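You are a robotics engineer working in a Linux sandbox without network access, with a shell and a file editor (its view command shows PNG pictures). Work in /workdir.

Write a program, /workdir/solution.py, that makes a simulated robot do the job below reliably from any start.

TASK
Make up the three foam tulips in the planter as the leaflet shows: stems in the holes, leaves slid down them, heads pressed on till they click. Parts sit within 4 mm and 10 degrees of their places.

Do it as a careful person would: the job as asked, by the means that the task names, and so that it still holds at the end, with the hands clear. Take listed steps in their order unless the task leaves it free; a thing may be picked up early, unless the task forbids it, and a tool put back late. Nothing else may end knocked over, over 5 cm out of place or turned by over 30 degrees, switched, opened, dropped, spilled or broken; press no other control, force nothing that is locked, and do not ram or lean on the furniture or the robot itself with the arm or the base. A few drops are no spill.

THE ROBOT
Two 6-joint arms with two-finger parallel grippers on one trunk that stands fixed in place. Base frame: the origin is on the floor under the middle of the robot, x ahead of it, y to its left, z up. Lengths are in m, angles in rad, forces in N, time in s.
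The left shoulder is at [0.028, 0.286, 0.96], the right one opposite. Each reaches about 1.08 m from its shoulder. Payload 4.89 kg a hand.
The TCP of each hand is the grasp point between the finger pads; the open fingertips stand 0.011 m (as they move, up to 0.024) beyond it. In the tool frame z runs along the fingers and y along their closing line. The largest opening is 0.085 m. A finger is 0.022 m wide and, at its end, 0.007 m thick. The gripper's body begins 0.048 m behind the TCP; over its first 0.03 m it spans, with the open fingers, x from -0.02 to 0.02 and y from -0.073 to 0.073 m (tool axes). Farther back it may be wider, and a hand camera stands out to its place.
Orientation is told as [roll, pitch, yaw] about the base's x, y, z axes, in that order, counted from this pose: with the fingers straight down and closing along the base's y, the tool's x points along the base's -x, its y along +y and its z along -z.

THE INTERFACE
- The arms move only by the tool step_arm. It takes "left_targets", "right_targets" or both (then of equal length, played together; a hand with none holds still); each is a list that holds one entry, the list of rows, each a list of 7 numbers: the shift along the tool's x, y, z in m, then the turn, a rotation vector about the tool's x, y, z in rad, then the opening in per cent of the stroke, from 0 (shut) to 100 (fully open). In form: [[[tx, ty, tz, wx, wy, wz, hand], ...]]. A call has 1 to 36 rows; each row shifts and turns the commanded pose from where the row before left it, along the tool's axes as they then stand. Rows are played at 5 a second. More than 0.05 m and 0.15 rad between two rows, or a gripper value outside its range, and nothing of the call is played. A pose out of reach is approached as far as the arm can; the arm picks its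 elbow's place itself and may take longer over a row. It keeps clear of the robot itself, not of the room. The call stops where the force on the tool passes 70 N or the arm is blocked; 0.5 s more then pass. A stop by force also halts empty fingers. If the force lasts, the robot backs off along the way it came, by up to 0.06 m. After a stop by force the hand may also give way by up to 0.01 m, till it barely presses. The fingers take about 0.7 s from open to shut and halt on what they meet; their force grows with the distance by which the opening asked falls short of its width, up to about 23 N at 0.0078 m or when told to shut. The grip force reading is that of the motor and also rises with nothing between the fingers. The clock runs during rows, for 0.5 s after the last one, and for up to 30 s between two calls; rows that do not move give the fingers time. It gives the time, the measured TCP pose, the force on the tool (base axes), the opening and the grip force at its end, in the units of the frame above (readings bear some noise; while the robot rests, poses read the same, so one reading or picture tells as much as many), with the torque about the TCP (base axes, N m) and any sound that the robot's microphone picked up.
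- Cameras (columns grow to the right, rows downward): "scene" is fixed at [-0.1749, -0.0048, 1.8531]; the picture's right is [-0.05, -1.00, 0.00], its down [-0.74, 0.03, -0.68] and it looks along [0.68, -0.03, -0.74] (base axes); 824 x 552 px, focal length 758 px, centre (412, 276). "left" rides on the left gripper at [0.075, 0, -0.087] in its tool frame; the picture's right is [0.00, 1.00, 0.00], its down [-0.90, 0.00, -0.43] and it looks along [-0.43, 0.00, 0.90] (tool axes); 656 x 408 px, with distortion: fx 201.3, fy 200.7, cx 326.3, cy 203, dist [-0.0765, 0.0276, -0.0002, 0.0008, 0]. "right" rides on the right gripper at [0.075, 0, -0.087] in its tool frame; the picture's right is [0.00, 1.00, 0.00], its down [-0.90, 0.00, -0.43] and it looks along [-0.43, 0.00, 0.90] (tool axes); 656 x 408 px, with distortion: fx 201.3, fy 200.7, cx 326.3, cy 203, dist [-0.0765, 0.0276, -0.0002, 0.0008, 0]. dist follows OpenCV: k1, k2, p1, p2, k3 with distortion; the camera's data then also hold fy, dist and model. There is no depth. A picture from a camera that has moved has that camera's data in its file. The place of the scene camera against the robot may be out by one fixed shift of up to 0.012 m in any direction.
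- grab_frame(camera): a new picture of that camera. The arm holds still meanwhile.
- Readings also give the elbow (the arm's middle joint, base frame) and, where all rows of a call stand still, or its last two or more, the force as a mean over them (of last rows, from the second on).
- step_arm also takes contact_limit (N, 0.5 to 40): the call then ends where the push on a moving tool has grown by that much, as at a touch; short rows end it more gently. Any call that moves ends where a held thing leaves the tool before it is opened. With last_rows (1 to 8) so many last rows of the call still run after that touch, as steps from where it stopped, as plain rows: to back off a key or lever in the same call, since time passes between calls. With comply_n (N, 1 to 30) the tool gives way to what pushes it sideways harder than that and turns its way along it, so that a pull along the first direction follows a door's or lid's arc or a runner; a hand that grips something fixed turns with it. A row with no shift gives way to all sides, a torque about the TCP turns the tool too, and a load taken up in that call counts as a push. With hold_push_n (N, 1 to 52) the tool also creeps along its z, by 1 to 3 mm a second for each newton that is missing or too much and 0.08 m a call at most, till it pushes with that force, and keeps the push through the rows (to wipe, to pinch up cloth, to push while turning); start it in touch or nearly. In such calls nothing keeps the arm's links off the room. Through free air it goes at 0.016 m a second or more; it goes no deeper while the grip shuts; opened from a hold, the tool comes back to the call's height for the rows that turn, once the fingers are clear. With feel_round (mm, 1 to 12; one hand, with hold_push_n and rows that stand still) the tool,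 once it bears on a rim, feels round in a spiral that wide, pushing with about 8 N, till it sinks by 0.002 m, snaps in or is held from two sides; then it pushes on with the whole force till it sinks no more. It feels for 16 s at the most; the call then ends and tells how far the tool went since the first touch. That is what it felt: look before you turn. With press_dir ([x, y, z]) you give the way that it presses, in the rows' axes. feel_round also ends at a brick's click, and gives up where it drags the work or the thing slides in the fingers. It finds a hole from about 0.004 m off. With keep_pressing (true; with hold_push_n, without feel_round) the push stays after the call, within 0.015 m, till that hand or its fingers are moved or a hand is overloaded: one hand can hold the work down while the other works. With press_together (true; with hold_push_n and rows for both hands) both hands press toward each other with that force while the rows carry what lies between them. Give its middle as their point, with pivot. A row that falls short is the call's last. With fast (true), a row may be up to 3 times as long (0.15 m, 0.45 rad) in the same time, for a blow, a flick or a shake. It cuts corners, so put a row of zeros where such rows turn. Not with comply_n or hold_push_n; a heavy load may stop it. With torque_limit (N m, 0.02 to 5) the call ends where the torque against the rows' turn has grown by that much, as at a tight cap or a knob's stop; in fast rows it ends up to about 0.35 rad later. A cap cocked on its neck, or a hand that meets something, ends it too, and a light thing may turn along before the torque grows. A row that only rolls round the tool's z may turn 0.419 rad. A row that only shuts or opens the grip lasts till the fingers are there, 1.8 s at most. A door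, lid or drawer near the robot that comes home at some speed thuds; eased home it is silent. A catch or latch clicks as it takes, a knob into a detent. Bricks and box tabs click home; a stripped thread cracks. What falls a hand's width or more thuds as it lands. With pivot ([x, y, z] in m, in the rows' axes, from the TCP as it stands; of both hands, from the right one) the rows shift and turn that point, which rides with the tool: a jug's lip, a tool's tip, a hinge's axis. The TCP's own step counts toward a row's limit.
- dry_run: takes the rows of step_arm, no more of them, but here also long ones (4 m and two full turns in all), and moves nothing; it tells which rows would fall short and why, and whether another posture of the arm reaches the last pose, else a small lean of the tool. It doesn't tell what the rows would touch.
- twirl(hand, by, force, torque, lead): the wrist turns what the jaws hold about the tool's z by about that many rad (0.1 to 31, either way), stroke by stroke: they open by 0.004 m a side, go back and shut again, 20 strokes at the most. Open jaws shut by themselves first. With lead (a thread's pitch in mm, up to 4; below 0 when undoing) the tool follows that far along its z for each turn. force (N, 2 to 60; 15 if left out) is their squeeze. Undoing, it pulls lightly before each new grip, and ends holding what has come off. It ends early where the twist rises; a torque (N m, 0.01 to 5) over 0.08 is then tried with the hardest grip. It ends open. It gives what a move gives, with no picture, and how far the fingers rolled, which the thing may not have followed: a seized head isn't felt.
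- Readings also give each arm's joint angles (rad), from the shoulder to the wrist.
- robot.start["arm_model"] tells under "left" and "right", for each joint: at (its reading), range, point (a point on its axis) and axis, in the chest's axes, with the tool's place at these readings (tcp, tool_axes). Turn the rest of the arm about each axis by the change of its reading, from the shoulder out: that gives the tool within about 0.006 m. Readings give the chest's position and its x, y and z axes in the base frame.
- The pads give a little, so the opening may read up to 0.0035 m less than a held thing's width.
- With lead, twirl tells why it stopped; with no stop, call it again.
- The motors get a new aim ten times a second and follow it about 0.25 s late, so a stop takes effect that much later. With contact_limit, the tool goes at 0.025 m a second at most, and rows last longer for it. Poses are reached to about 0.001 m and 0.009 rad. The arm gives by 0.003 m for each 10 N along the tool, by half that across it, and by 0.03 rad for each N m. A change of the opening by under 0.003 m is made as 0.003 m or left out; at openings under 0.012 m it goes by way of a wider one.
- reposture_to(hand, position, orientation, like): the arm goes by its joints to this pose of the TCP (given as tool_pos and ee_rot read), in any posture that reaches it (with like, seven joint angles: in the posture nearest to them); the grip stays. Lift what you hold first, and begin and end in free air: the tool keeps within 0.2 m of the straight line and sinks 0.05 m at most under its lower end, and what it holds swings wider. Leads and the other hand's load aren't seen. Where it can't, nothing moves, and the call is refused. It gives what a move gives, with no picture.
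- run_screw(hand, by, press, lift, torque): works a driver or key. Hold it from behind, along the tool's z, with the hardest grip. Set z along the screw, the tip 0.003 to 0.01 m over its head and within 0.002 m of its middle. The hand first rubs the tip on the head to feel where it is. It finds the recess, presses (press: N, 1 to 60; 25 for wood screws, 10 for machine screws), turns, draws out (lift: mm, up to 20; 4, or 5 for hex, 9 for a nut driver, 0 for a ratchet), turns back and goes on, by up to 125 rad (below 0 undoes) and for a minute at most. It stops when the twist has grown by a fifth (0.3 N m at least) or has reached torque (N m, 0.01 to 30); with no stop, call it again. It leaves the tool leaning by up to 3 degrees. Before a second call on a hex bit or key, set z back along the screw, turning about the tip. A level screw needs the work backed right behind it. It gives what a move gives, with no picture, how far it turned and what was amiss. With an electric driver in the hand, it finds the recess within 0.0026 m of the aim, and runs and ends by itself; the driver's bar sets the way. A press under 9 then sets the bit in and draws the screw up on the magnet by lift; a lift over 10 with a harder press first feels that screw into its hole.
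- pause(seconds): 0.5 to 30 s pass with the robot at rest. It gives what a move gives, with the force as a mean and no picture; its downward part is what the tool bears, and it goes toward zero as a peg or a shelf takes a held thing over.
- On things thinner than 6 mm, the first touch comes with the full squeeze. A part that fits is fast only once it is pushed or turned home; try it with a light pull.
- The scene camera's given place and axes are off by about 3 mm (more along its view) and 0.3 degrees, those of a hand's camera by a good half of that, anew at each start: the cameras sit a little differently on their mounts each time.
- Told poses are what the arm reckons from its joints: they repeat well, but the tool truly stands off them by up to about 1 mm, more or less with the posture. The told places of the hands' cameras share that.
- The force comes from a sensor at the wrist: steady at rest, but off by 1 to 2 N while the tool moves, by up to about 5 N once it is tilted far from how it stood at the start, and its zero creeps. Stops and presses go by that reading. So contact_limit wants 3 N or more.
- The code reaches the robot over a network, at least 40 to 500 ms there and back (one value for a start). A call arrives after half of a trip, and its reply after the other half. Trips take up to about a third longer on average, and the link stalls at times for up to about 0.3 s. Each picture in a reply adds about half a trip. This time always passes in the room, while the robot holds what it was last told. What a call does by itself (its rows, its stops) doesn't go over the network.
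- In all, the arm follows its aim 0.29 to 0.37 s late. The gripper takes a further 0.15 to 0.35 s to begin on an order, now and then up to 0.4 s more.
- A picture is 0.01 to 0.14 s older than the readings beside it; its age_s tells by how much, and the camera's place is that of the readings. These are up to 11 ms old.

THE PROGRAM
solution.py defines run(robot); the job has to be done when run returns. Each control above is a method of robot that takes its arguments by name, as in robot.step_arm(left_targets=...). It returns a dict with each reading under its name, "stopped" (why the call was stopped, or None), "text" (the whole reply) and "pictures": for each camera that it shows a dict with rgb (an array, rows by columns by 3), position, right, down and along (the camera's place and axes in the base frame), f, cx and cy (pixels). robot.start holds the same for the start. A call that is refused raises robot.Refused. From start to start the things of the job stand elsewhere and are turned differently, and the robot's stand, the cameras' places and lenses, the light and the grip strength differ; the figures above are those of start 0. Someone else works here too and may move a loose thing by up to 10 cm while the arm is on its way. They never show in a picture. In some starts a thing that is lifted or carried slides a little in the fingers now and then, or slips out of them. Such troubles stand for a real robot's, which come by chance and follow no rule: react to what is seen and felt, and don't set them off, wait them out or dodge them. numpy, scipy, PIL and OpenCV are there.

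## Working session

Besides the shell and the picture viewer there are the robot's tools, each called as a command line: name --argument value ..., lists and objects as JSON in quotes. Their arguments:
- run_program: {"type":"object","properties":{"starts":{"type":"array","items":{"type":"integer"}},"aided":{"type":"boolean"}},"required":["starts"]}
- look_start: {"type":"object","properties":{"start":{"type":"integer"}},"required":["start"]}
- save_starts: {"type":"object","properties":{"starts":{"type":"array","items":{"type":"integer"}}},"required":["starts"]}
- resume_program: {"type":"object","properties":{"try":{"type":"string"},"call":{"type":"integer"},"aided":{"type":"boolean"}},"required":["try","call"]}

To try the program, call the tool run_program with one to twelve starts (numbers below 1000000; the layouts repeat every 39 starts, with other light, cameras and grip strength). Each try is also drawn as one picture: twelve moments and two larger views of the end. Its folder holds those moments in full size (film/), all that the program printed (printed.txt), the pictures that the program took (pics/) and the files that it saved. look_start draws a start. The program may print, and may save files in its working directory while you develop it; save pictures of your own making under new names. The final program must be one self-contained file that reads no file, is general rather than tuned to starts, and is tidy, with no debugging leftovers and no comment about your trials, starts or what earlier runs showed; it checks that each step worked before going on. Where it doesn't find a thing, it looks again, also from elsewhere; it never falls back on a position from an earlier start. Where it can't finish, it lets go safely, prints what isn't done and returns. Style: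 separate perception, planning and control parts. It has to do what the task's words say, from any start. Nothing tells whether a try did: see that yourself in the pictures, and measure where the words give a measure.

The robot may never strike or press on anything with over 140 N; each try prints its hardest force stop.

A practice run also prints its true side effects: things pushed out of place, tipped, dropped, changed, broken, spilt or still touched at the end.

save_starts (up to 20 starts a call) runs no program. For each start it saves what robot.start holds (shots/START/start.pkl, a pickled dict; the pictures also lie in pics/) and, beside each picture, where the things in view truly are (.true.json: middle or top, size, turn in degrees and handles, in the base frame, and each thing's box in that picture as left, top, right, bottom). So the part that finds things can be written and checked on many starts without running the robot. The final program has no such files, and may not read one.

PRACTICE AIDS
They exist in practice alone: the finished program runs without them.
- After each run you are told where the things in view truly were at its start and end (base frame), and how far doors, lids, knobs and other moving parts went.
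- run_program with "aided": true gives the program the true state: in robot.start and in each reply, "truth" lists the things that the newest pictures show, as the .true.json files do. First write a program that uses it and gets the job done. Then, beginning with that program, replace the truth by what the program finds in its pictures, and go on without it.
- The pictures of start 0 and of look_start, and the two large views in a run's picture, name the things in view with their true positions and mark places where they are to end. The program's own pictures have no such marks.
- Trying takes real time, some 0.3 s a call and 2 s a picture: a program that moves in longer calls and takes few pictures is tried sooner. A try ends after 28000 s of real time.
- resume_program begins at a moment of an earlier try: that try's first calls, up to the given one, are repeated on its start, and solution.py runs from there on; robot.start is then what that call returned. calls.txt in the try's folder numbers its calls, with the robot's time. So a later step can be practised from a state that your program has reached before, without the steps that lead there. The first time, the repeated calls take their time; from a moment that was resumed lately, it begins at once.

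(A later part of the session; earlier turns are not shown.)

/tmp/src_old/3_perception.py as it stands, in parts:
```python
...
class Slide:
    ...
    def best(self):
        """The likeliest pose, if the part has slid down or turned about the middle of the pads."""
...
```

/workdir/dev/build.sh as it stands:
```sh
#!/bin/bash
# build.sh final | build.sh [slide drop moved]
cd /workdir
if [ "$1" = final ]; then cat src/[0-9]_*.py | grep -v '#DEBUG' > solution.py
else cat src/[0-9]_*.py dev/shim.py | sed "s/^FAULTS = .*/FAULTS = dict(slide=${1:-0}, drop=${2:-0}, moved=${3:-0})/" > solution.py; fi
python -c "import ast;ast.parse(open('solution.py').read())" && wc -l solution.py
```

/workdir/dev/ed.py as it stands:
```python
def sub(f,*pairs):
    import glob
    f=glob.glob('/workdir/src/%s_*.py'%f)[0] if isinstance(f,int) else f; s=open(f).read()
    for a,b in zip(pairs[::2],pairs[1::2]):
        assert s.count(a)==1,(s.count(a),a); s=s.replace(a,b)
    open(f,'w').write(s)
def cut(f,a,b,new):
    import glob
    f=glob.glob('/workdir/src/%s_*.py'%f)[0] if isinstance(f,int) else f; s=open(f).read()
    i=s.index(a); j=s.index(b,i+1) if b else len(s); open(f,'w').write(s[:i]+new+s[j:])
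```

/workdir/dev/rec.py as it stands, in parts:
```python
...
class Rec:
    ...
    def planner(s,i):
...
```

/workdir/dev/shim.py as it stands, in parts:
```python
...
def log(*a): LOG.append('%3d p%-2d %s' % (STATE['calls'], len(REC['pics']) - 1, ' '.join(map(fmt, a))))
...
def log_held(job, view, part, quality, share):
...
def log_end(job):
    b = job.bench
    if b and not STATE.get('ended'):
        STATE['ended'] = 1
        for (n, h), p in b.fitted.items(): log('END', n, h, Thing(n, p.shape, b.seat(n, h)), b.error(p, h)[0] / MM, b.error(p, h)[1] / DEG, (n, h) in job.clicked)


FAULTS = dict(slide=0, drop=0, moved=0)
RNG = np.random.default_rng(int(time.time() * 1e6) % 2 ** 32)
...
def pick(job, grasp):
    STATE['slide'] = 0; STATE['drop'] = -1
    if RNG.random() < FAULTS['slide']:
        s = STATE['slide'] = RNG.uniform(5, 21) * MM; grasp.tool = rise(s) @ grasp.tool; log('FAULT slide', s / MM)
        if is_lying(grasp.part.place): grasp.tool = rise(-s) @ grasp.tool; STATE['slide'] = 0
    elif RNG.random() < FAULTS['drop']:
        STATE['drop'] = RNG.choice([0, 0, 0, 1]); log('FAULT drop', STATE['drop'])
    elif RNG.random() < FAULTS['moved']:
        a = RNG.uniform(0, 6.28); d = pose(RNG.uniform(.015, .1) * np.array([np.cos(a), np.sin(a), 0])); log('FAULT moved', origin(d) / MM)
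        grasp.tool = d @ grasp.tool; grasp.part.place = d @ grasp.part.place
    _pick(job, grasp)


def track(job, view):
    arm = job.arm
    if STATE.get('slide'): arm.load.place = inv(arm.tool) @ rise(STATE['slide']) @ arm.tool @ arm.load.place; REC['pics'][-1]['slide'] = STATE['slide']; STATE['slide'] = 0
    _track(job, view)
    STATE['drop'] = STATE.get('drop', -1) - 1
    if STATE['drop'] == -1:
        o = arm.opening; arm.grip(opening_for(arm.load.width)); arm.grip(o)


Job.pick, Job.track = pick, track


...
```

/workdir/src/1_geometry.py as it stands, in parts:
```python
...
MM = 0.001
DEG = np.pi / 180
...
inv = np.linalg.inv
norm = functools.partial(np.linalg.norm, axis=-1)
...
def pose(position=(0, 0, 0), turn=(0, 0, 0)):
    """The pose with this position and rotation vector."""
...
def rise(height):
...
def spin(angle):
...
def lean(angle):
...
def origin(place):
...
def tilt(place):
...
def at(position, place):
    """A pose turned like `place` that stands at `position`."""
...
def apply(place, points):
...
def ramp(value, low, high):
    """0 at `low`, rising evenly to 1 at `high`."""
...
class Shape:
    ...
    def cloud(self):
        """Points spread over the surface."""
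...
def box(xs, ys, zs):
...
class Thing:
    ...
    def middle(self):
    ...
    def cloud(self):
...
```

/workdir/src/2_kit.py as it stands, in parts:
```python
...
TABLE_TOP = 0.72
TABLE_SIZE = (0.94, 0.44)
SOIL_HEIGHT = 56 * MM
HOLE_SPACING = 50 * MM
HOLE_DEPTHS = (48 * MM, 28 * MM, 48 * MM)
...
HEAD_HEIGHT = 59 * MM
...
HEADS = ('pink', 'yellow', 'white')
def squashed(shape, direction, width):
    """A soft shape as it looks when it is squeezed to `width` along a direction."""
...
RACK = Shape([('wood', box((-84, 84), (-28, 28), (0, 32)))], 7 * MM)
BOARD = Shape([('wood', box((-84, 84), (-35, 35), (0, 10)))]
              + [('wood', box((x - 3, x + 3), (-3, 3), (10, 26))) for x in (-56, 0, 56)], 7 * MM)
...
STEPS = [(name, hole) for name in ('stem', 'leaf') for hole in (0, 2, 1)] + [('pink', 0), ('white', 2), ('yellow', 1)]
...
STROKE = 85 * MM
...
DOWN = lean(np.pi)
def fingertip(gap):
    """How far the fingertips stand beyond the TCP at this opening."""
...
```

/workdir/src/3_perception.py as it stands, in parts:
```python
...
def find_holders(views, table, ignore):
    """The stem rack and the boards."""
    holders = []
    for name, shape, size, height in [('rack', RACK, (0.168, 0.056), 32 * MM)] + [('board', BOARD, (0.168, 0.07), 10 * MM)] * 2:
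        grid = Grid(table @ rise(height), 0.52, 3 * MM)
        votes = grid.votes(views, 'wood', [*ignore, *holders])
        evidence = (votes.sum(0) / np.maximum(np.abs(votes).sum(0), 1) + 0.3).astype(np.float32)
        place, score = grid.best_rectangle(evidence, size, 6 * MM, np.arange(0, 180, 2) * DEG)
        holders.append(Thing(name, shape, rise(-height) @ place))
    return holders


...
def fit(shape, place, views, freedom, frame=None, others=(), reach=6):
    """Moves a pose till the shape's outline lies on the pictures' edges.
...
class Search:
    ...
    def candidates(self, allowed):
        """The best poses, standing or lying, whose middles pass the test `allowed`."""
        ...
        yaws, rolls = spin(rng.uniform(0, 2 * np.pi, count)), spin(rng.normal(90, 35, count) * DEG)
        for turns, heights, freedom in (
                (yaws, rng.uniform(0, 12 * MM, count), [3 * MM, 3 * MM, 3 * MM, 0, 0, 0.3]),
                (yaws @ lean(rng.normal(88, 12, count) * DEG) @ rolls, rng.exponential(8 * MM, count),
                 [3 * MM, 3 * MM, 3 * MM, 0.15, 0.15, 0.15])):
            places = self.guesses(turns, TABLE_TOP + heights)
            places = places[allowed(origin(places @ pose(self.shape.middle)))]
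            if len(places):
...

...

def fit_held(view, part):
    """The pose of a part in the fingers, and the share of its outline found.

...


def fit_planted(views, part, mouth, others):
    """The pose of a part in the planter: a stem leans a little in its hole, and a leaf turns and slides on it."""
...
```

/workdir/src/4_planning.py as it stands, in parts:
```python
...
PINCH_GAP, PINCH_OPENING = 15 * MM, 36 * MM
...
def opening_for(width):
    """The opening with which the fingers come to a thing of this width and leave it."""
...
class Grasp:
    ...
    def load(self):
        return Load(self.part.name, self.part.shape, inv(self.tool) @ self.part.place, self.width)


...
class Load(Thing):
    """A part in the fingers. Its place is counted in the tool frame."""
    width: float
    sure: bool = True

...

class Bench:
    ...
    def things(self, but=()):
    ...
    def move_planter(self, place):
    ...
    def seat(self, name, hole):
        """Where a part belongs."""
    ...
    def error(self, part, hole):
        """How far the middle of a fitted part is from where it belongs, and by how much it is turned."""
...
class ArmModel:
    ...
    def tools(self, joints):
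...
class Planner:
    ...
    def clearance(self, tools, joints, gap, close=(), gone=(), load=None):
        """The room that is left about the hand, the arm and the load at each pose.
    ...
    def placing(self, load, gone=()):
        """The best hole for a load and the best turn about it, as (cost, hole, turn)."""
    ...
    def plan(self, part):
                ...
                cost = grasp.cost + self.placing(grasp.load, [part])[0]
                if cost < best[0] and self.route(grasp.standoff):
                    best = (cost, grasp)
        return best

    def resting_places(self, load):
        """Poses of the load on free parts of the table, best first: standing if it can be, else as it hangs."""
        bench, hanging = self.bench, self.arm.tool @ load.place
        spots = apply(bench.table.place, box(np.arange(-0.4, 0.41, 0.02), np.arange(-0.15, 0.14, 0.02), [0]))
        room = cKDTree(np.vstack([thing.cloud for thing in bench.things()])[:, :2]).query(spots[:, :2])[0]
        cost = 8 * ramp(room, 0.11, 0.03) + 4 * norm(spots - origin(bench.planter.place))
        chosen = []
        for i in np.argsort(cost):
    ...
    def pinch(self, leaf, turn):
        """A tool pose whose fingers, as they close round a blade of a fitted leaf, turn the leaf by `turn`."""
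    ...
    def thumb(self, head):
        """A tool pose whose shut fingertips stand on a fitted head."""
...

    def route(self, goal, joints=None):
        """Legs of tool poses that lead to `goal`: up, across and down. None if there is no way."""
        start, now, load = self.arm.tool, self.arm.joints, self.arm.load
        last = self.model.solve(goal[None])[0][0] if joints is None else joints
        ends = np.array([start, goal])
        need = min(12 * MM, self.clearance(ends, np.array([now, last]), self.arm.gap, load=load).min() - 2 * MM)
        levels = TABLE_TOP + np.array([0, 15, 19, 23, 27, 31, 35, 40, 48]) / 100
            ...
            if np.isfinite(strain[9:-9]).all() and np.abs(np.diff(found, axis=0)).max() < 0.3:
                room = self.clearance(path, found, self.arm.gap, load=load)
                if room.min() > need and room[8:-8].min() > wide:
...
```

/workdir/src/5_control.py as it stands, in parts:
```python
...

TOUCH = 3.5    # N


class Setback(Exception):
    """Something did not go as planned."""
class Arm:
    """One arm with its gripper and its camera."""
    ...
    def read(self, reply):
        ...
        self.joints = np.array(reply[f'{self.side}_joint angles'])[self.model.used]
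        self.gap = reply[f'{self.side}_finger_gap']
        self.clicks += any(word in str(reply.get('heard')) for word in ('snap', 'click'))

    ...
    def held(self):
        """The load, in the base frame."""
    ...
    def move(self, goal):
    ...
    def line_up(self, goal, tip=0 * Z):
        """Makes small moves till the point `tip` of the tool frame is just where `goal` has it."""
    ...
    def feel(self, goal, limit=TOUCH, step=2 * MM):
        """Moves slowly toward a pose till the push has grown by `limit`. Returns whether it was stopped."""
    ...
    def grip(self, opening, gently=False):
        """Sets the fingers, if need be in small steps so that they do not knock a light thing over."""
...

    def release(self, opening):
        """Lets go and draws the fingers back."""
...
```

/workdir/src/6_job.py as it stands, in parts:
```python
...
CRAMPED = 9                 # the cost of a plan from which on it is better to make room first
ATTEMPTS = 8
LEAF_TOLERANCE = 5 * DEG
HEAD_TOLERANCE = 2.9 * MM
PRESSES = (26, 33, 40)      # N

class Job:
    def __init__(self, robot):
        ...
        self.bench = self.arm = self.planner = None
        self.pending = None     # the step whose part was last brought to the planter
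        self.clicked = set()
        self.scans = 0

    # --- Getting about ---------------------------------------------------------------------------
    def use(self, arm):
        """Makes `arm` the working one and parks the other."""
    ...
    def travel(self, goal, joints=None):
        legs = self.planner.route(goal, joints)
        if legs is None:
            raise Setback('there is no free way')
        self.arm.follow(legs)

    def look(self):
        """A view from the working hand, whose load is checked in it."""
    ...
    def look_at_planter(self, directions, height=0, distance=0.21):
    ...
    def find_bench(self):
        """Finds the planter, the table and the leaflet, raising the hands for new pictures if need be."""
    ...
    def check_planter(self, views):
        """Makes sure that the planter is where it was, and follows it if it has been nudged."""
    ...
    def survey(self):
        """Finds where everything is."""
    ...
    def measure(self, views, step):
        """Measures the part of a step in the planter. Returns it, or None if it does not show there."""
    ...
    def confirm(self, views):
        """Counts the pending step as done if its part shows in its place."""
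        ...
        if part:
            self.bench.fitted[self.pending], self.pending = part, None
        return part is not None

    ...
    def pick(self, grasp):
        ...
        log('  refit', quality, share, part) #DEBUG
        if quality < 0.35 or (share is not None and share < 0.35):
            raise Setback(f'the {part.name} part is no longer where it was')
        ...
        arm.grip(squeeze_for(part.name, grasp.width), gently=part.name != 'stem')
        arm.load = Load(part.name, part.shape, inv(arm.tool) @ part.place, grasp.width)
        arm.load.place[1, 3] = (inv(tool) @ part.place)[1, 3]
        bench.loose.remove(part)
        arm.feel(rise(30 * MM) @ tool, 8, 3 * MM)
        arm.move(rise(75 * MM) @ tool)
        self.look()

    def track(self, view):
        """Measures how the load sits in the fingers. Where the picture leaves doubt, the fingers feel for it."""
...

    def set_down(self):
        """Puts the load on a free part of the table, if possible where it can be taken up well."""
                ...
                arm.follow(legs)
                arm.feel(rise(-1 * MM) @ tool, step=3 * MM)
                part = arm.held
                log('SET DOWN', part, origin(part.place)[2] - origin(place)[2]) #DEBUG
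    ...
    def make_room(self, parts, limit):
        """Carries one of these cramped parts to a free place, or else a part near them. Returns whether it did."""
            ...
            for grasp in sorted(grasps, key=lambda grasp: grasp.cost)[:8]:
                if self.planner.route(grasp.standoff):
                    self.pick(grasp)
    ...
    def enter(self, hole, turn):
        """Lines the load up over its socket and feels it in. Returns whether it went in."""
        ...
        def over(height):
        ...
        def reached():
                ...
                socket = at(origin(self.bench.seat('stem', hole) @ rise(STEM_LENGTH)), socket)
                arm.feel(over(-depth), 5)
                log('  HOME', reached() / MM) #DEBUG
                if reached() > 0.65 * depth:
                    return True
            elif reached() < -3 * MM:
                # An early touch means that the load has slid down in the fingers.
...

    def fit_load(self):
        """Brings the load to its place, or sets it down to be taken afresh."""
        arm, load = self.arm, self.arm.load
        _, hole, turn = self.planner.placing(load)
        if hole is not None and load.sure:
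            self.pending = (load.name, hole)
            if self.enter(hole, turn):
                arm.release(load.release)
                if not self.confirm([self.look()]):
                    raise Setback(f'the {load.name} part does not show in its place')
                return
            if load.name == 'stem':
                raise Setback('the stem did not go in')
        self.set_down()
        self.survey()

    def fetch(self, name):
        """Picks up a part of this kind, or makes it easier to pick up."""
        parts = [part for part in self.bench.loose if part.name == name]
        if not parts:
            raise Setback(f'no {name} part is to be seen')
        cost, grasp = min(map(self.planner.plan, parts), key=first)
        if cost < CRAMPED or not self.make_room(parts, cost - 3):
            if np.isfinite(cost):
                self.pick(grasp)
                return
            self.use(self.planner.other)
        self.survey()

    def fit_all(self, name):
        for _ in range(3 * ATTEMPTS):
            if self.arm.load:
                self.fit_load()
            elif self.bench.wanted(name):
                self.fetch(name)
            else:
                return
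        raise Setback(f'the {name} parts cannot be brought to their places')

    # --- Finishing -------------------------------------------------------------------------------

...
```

```bash
cd /workdir/dev; cat > edit2.py <<'E'
from ed import *
cut(3,'def fit_held(view, part):','def fit_planted','''def fit_held(view, part, gap, downs):
    """The pose of a part in the fingers, and the share of its outline found.

    One picture says little of how far away the part is, so that is kept unless it fits better
    slid along one of the directions `downs`.
    """
    shape, tool = part.shape, view.own[0].place
    if part.name == 'stem':
        pivot = part.place @ rise(apply(inv(part.place), origin(tool)[None])[0, 2])
        freedom = [0.4 * MM, 0.4 * MM, 0.1 * MM, 1.5 * DEG, 1.5 * DEG, 1e-5]
        return fit(shape, part.place, [view], freedom, pivot, reach=8)
    if part.name in HEADS:
        shape = squashed(shape, tool[:3, 1] @ part.place[:3, :3], gap + 0.5 * MM)
    freedom, fits = [2 * MM, 2 * MM, 0.1 * MM] + [4 * DEG if part.name == 'leaf' else 1 * DEG] * 3, []
    for slide in [0 * Z] + [length * MM * down for down in downs for length in range(3, 25, 3)]:
        start = pose(slide) @ part.place
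        sight = Rotation.align_vectors([origin(start) - origin(view.place)], [Z])[0].as_rotvec()
        place, quality = fit(shape, start, [view], freedom, pose(origin(start), sight), reach=8)
        fits.append((quality - norm(origin(place) - origin(start)) / (18 * MM) - 0.055 * slide.any(), place, quality))
    return max(fits, key=first)[1:]


''')
sub(3,'''        for turns, heights, freedom in (
                (yaws, rng.uniform(0, 12 * MM, count), [3 * MM, 3 * MM, 3 * MM, 0, 0, 0.3]),
                (yaws @ lean(rng.normal(88, 12, count) * DEG) @ rolls, rng.exponential(8 * MM, count),
                 [3 * MM, 3 * MM, 3 * MM, 0.15, 0.15, 0.15])):
''','''        leans = lean(rng.normal(88, rng.choice([12, 12, 25], count)) * DEG)
        perches = rng.exponential(8 * MM, count) + rng.choice([0, 0, 0, 0, RACK_HEIGHT - 4 * MM], count)
        for turns, heights, freedom in ((yaws, rng.uniform(0, 12 * MM, count), [3 * MM] * 3 + [0, 0, 0.3]),
                                        (yaws @ leans @ rolls, perches, [3 * MM] * 3 + [0.15] * 3)):
''',
'''    for name, shape, size, height in [('rack', RACK, (0.168, 0.056), 32 * MM)] + [('board', BOARD, (0.168, 0.07), 10 * MM)] * 2:
''','''    rack, board = ('rack', RACK, (0.168, 0.056), RACK_HEIGHT), ('board', BOARD, (0.168, 0.07), 10 * MM)
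    for name, shape, size, height in (rack, board, board):
''')
sub(2,'SOIL_HEIGHT = 56 * MM\n','RACK_HEIGHT = 32 * MM\nSOIL_HEIGHT = 56 * MM\n')
sub(4,'''        return Load(self.part.name, self.part.shape, inv(self.tool) @ self.part.place, self.width)
''','''        return Load(self.part.name, self.part.shape, inv(self.tool) @ self.part.place, self.width, -self.tool[2, :3])
''','''    """A part in the fingers. Its place is counted in the tool frame."""
    width: float
''','''    """A part in the fingers. Its place, and where down was at the last look, are counted in the tool frame."""
    width: float
    down: np.ndarray
''',
'''                if cost < best[0] and self.route(grasp.standoff):
''','''                if cost < best[0] and self.can_come_to(grasp):
''',
'''    def resting_places(self, load):''','''    def can_come_to(self, grasp):
        return self.route(grasp.standoff, gap=opening_for(grasp.width)) is not None

    def resting_places(self, load):''',
'''        spots = apply(bench.table.place, box(np.arange(-0.4, 0.41, 0.02), np.arange(-0.15, 0.14, 0.02), [0]))
        room = cKDTree(np.vstack([thing.cloud for thing in bench.things()])[:, :2]).query(spots[:, :2])[0]
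        cost = 8 * ramp(room, 0.11, 0.03) + 4 * norm(spots - origin(bench.planter.place))
''','''        spots = box(np.arange(-0.4, 0.41, 0.02), np.arange(-0.15, 0.14, 0.02), [0])
        spots, edge = apply(bench.table.place, spots), (np.array(TABLE_SIZE) / 2 - np.abs(spots[:, :2])).min(1)
        room = cKDTree(np.vstack([thing.cloud for thing in bench.things()])[:, :2]).query(spots[:, :2])[0]
        cost = 8 * ramp(room, 0.11, 0.03) + 3 * ramp(edge, 0.15, 0.06) + 4 * norm(spots - origin(bench.planter.place))
''',
'''    def route(self, goal, joints=None):
        """Legs of tool poses that lead to `goal`: up, across and down. None if there is no way."""
        start, now, load = self.arm.tool, self.arm.joints, self.arm.load
''','''    def route(self, goal, joints=None, gap=None):
        """Legs of tool poses that lead to `goal`: up, across and down. None if there is no way."""
        start, now, load, gap = self.arm.tool, self.arm.joints, self.arm.load, gap or self.arm.gap
''','np.array([now, last]), self.arm.gap, load=load).min()','np.array([now, last]), gap, load=load).min()',
'room = self.clearance(path, found, self.arm.gap, load=load)','room = self.clearance(path, found, gap, load=load)')
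sub(5,'''TOUCH = 3.5    # N
''','''TOUCH = 3.5        # N
FIRM_GRIP = 6      # N
''',
'''        self.gap = reply[f'{self.side}_finger_gap']
''','''        self.gap, self.squeeze = reply[f'{self.side}_finger_gap'], reply[f'{self.side}_grip_force']
''',
'''    def release(self, opening):''','''    def hold(self):
        """Tightens a slack grip. Returns whether there is something between the fingers."""
        for _ in range(2):
            if self.squeeze < FIRM_GRIP:
                self.grip(self.opening - 4 * MM if self.opening > 16 * MM else 0)
        return self.gap > 2 * MM and self.squeeze > 1

    def release(self, opening):''')

sub(6,'''ATTEMPTS = 8
LEAF_TOLERANCE = 5 * DEG
HEAD_TOLERANCE = 2.9 * MM
''','''PATIENCE = 14               # how many actions in a row may bring no progress
LEAF_TOLERANCE = 5 * DEG    # errors beyond these two are corrected
HEAD_TOLERANCE = 2.9 * MM
''',
'''        self.pending = None     # the step whose part was last brought to the planter
        self.clicked = set()
        self.scans = 0
''','''        self.pending = None     # the step whose part is thought to be in the planter but was not seen there
        self.presses = {}       # for each head that is set on but has not clicked: the forces left to try
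        self.trued = False      # whether the tulips have been set right since a part was last added
        self.scans = 0
''',
'''        legs = self.planner.route(goal, joints)
        if legs is None:
            raise''','''        legs = self.planner.route(goal, joints)
        if legs is None and self.bench.surveyed and self.look_at_planter([(0, 0.35, -1)], distance=0.39):
            legs = self.planner.route(goal, joints)
        if legs is None:
            raise''',
'''            self.bench.fitted[self.pending], self.pending = part, None
''','''            self.bench.fitted[self.pending], self.pending, self.trued = part, None, False
''',
'''(share is not None and share < 0.35):''','''(share is not None and share < 0.2):''',
'''        arm.load = Load(part.name, part.shape, inv(arm.tool) @ part.place, grasp.width)
''','''        arm.load = Grasp(0, part, arm.tool, grasp.width).load
''',
'''        bench.loose.remove(part)
''','''        bench.loose.remove(part)
        self.check_grip()
''',
'''                arm.feel(rise(-1 * MM) @ tool, step=3 * MM)
''','''                arm.feel(rise(8 * MM) @ tool, step=4 * MM) or arm.feel(rise(-8 * MM) @ tool, step=1.5 * MM)
''',
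'''                if self.planner.route(grasp.standoff):''','''                if self.planner.can_come_to(grasp):''')
cut(6,'    def track(self, view):','    def set_down','''    def check_grip(self):
        arm, load = self.arm, self.arm.load
        if not arm.hold():
            arm.load = None
            raise Setback(f'the {load.name} part is not in the hand')

    def track(self, view):
        """Measures how the load sits in the fingers. It may have slid down at any time since the last look."""
        arm, load = self.arm, self.arm.load
        former_down = arm.tool[:3, :3] @ load.down
        place, quality = fit_held(view, arm.held, arm.gap, [-Z, former_down][:1 + (former_down[2] > -0.94)])
        log_held(self, view, Thing(load.name, load.shape, place), quality, None) #DEBUG
        load.place, load.down, load.sure = inv(arm.tool) @ place, -arm.tool[2, :3], quality > 0.33
        self.check_grip()

''')
sub(6,'''                arm.feel(over(-depth), 5)
                log('  HOME', reached() / MM) #DEBUG
                if reached() > 0.65 * depth:
                    return True
''','''                # A leaf slides on freely, but a head has to come to rest on the stem's tip.
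                borne = arm.feel(over(-depth - 7 * MM * (load.name in HEADS)), 4, 1.5 * MM)
                log('  HOME', reached() / MM, borne) #DEBUG
                if reached() > 0.6 * depth and (borne or load.name == 'leaf'):
                    return True
''')
cut(6,'    def fit_load(self):',None,'''    def fit_load(self):
        """Brings the load to its place, or sets it down to be taken afresh."""
        arm, load, clicks = self.arm, self.arm.load, self.arm.clicks
        _, hole, turn = self.planner.placing(load)
        if hole is not None and load.sure:
            self.pending = (load.name, hole)
            if self.enter(hole, turn):
                if load.name in HEADS and arm.clicks == clicks:
                    self.presses[self.pending] = list(PRESSES)
                arm.release(load.release)
                if not self.confirm([self.look()]):
                    raise Setback(f'the {load.name} part does not show in its place')
                return
            if load.name == 'stem':
                raise Setback('the stem did not go in')
        self.set_down()
        self.survey()

    def fetch(self, name):
        """Picks up a part of this kind, or makes it easier to pick up."""
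        parts = [part for part in self.bench.loose if part.name == name]
        if not parts:
            raise Setback(f'no {name} part is to be seen')
        cost, grasp = min(map(self.planner.plan, parts), key=first)
        if cost < CRAMPED or not self.make_room(parts, cost - 3):
            if np.isfinite(cost):
                self.pick(grasp)
                return
            self.use(self.planner.other)
        self.survey()

    # --- Finishing -------------------------------------------------------------------------------

    def inspect(self):
        """Measures the leaves and heads in the planter from above."""
        bench = self.bench
        views = self.look_at_planter([(0, 0.45, -1), (0.35, 0, -1), (-0.35, 0, -1)], 0.08, 0.2)
        self.check_planter(views)
        for step in [step for step in bench.fitted if step[0] != 'stem']:
            part = self.measure(views, step)
            if part is None:
                del bench.fitted[step]
                self.pending = step
                raise Setback(f'the {step[0]} part no longer shows in its place')
            bench.fitted[step] = part

    def turn_leaf(self, step):
        """Turns a leaf on its stem toward the way it should stand, by closing the fingers round one blade."""
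        arm, leaf = self.arm, self.bench.fitted[step]
        tool = self.planner.pinch(leaf, np.clip(-self.bench.error(leaf, step[1])[1], -20 * DEG, 20 * DEG))
        log('PINCH', step, None if tool is None else tilt(tool @ DOWN) / DEG) #DEBUG
        if tool is not None:
            arm.grip(PINCH_OPENING)
            self.travel(tool @ rise(-50 * MM))
            if not arm.feel(tool, step=4 * MM):
                arm.line_up(tool)
                arm.grip(PINCH_GAP)
            arm.release(PINCH_OPENING)

    def press(self, step, force=None):
        """Sets the shut fingertips on a head, draws it over the middle of its hole and, if asked, presses it on."""
        arm, bench, head, clicks = self.arm, self.bench, self.bench.fitted[step], self.arm.clicks
        tool = self.planner.thumb(head)
        if tool is None:
            raise Setback(f'the {head.name} head cannot be reached')
        arm.grip(0)
        self.travel(rise(50 * MM) @ tool)
        view = self.look()
        self.check_planter([view])
        head.place = (self.measure([view], step) or head).place
        top, proper = [origin(place @ rise(HEAD_HEIGHT)) for place in (head.place, bench.seat(*step))]
        tool = at(top + fingertip(0) * Z, tool)
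        arm.feel(rise(8 * MM) @ tool, step=4 * MM)
        arm.line_up(at([*top[:2], origin(arm.tool)[2]], tool))
        if arm.feel(rise(-6 * MM) @ tool, step=1 * MM):
            log('  TOUCH', (origin(arm.tool) - origin(tool)) / MM, 'drag', (proper - top) / MM) #DEBUG
            # A leaning stem falls back the way it came unless it is drawn a little past the middle.
            aim = proper + 0.2 * (proper - top)
            arm.feel(at([*aim[:2], origin(arm.tool)[2] - 1 * MM], tool), 12, 1 * MM)
            if force:
                arm.feel(rise(-30 * MM) @ arm.tool, force, 1 * MM)
                log('  PRESS', force, (origin(arm.tool) - origin(tool)) / MM, arm.clicks - clicks) #DEBUG
        if force:
            self.presses[step].remove(force)
        if arm.clicks > clicks:
            self.presses.pop(step, None)
        arm.feel(rise(12 * MM) @ arm.tool, 40, 2 * MM)
        arm.move(rise(35 * MM) @ arm.tool)

    def true_up(self):
        """Turns the leaves till they stand as the leaflet shows, and sets upright any tulip that leans."""
        for rounds_left in range(5, -1, -1):
            self.inspect()
            errors = {step: self.bench.error(part, step[1]) for step, part in self.bench.fitted.items()}
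            turned = [step for step, (_, turn) in errors.items() if step[0] == 'leaf' and abs(turn) > LEAF_TOLERANCE]
            leaning = [step for step, (shift, _) in errors.items() if step[0] in HEADS and shift > HEAD_TOLERANCE]
            if not (rounds_left and turned + leaning):
                break
            for step in turned:
                self.turn_leaf(step)
            for step in leaning:
                self.press(step)
        self.trued = True

    # --- The whole -------------------------------------------------------------------------------

    def advance(self):
        """Does what is due next. Returns False once nothing is."""
        due = [name for name, hole in STEPS if (name, hole) not in self.bench.fitted]
        unpressed = [step for step in self.bench.fitted if self.presses.get(step)]
        if self.arm.load:
            self.fit_load()
        elif unpressed:
            self.press(unpressed[0], self.presses[unpressed[0]][0])
        elif not self.trued and set(due) in (set(HEADS), set()):
            self.true_up()
        elif due:
            self.fetch(due[0])
        else:
            return False
        return True

    def recover(self):
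        """Takes stock of the load and the bench."""
        arm = self.arm
        if arm.load:
            arm.feel(rise(40 * MM) @ arm.tool, 15, 5 * MM)
            self.look()
        if arm.load is None or self.bench.planter_lost:
            self.survey()

    def work(self):
        self.find_bench()
        in_doubt, most, patience = True, 0, PATIENCE
        while patience:
            try:
                if in_doubt:
                    self.recover()
                in_doubt = False
                if not self.advance():
                    return
            except Setback as setback:
                print(f'Setback: {setback}')
                log('SETBACK', setback) #DEBUG
                in_doubt = True
            patience = PATIENCE if len(self.bench.fitted) > most else patience - 1
            most = max(most, len(self.bench.fitted))
        raise Setback('no more progress is being made')

    def let_go(self):
        """Puts down what is still in the hand: on a free place if there is one, else on whatever is below."""
        arm = self.arm
        if arm.load:
            try:
                self.set_down()
            except Setback:
                arm.feel(rise(TABLE_TOP - arm.held.cloud[:, 2].min()) @ arm.tool, step=4 * MM)
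                arm.release(STROKE)

    def withdraw(self):
        arm = self.arm
        if arm:
            self.let_go()
            arm.grip(STROKE)
            self.travel(arm.model.tools(arm.model.parked[None])[0], arm.model.parked)

    def shortcomings(self):
        """What is not as the task asks."""
        for step in STEPS:
            part = self.bench and self.bench.fitted.get(step)
            label = f'the {step[0]}{" head" * (step[0] in HEADS)} of tulip {step[1] + 1}'
            if not part:
                yield f'{label} is not fitted'
                continue
            shift, turn = self.bench.error(part, step[1])
            if shift > 4 * MM:
                yield f'{label} is {shift / MM:.1f} mm from its place'
            if step[0] == 'leaf' and abs(turn) > 10 * DEG:
                yield f'{label} is turned by {abs(turn) / DEG:.0f} degrees'
            if step in self.presses:
                yield f'{label} did not click'

    def run(self):
        for stage in (self.work, self.withdraw):
            try:
                stage()
            except Setback as setback:
                print(f'Stopping: {setback}')
                log('STOP', setback) #DEBUG
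            log_end(self) #DEBUG
        missing = list(self.shortcomings())
        print(f'Not done: {"; ".join(missing)}.' if missing else 'The three tulips are made up.')


def run(robot):
    Job(robot).run()
''')
sub('/workdir/dev/shim.py',"(n, h) in job.clicked","(n, h) not in job.presses",
"""        STATE['drop'] = RNG.choice([0, 0, 0, 1]); log('FAULT drop', STATE['drop'])
""","""        STATE['drop'] = RNG.choice([0, 1, 1, 1]); log('FAULT drop', STATE['drop'])
""",
"""    STATE['drop'] = STATE.get('drop', -1) - 1
    if STATE['drop'] == -1:
        o = arm.opening; arm.grip(opening_for(arm.load.width)); arm.grip(o)


Job.pick, Job.track = pick, track
""","""    if STATE.get('drop') == 0:
        STATE['drop'] = -1; o = arm.opening; arm.grip(opening_for(arm.load.width)); arm.grip(o)
    elif STATE.get('drop') == 1: STATE['drop'] = 2


def command(arm, poses, openings, **options):
    if STATE.get('drop') == 2 and arm.load and len(poses) > 8 and not options:
        STATE['drop'] = -1; k = RNG.integers(0, int(len(poses) * .6)); openings = np.full(len(poses), float(openings)); openings[k:k + 3] = opening_for(arm.load.width); log('FAULT dropping', k, len(poses))
    return _command(arm, poses, openings, **options)


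def fit_load(job):
    if RNG.random() < FAULTS['moved'] / 4:
        a = RNG.uniform(0, 6.28); d = pose(RNG.uniform(.01, .06) * np.array([np.cos(a), np.sin(a), 0])); log('FAULT planter', origin(d) / MM)
        job.bench.move_planter(d @ job.bench.planter.place @ spin(RNG.normal() * .1))
    _fit_load(job)


_command, _fit_load = Arm.command, Job.fit_load
Job.pick, Job.track, Arm.command, Job.fit_load = pick, track, command, fit_load
""")
E
python edit2.py && ./build.sh
```

```text
2048 solution.py
```

```bash
cd /workdir/dev; cat > edit3.py <<'E'
from ed import *
sub(6,'''        arm.load = Grasp(0, part, arm.tool, grasp.width).load
''','''        if not arm.hold():
            arm.release(opening_for(grasp.width))
            raise Setback(f'the fingers missed the {part.name} part')
        arm.load = Grasp(0, part, arm.tool, grasp.width).load
''','''        bench.loose.remove(part)
        self.check_grip()
''','''        bench.loose.remove(part)
''','''    def check_grip(self):
        arm, load = self.arm, self.arm.load
        if not arm.hold():
            arm.load = None
            raise Setback(f'the {load.name} part is not in the hand')

''','',
'''        self.check_grip()
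''','''        if not arm.hold():
            arm.load = None
            raise Setback(f'the {load.name} part is not in the hand')
''',
'''                arm.feel(rise(8 * MM) @ tool, step=4 * MM) or arm.feel(rise(-8 * MM) @ tool, step=1.5 * MM)
''','''                if not arm.feel(rise(8 * MM) @ tool, step=4 * MM):
                    arm.feel(rise(-8 * MM) @ tool, step=1.5 * MM)
''',
'''        """Takes stock of the load and the bench."""
        arm = self.arm
        if arm.load:
            arm.feel(rise(40 * MM) @ arm.tool, 15, 5 * MM)
            self.look()
''','''        """Backs off, and takes stock of the load and the bench."""
        arm = self.arm
        arm.feel(rise(40 * MM) @ arm.tool if arm.load else arm.tool @ rise(-40 * MM), 15, 5 * MM)
        if arm.load:
            self.look()
''')
E
python edit3.py && ./build.sh; cat > summ.sh <<'E'
#!/bin/bash
# summ.sh RUN : short summary of each try's log
for d in /workdir/runs/$1_start*; do
  echo "== $(basename $d): calls $(tail -1 $d/log.txt | awk '{print $1, "real", $4, "cpu", $6}') picks $(grep -c PICK $d/log.txt) setdown $(grep -c 'SET DOWN' $d/log.txt) pinch $(grep -c PINCH $d/log.txt) touch $(grep -c TOUCH $d/log.txt) enter $(grep -c ENTER $d/log.txt) thud $(grep -c thud $d/log.txt) | $(tail -1 $d/printed.txt | cut -c1-100)"
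  grep -E 'SETBACK|STOP|EXC|FAULT' $d/log.txt | cut -c1-130 | head -${2:-12}
done
E
chmod +x summ.sh
```

```text
2047 solution.py
```

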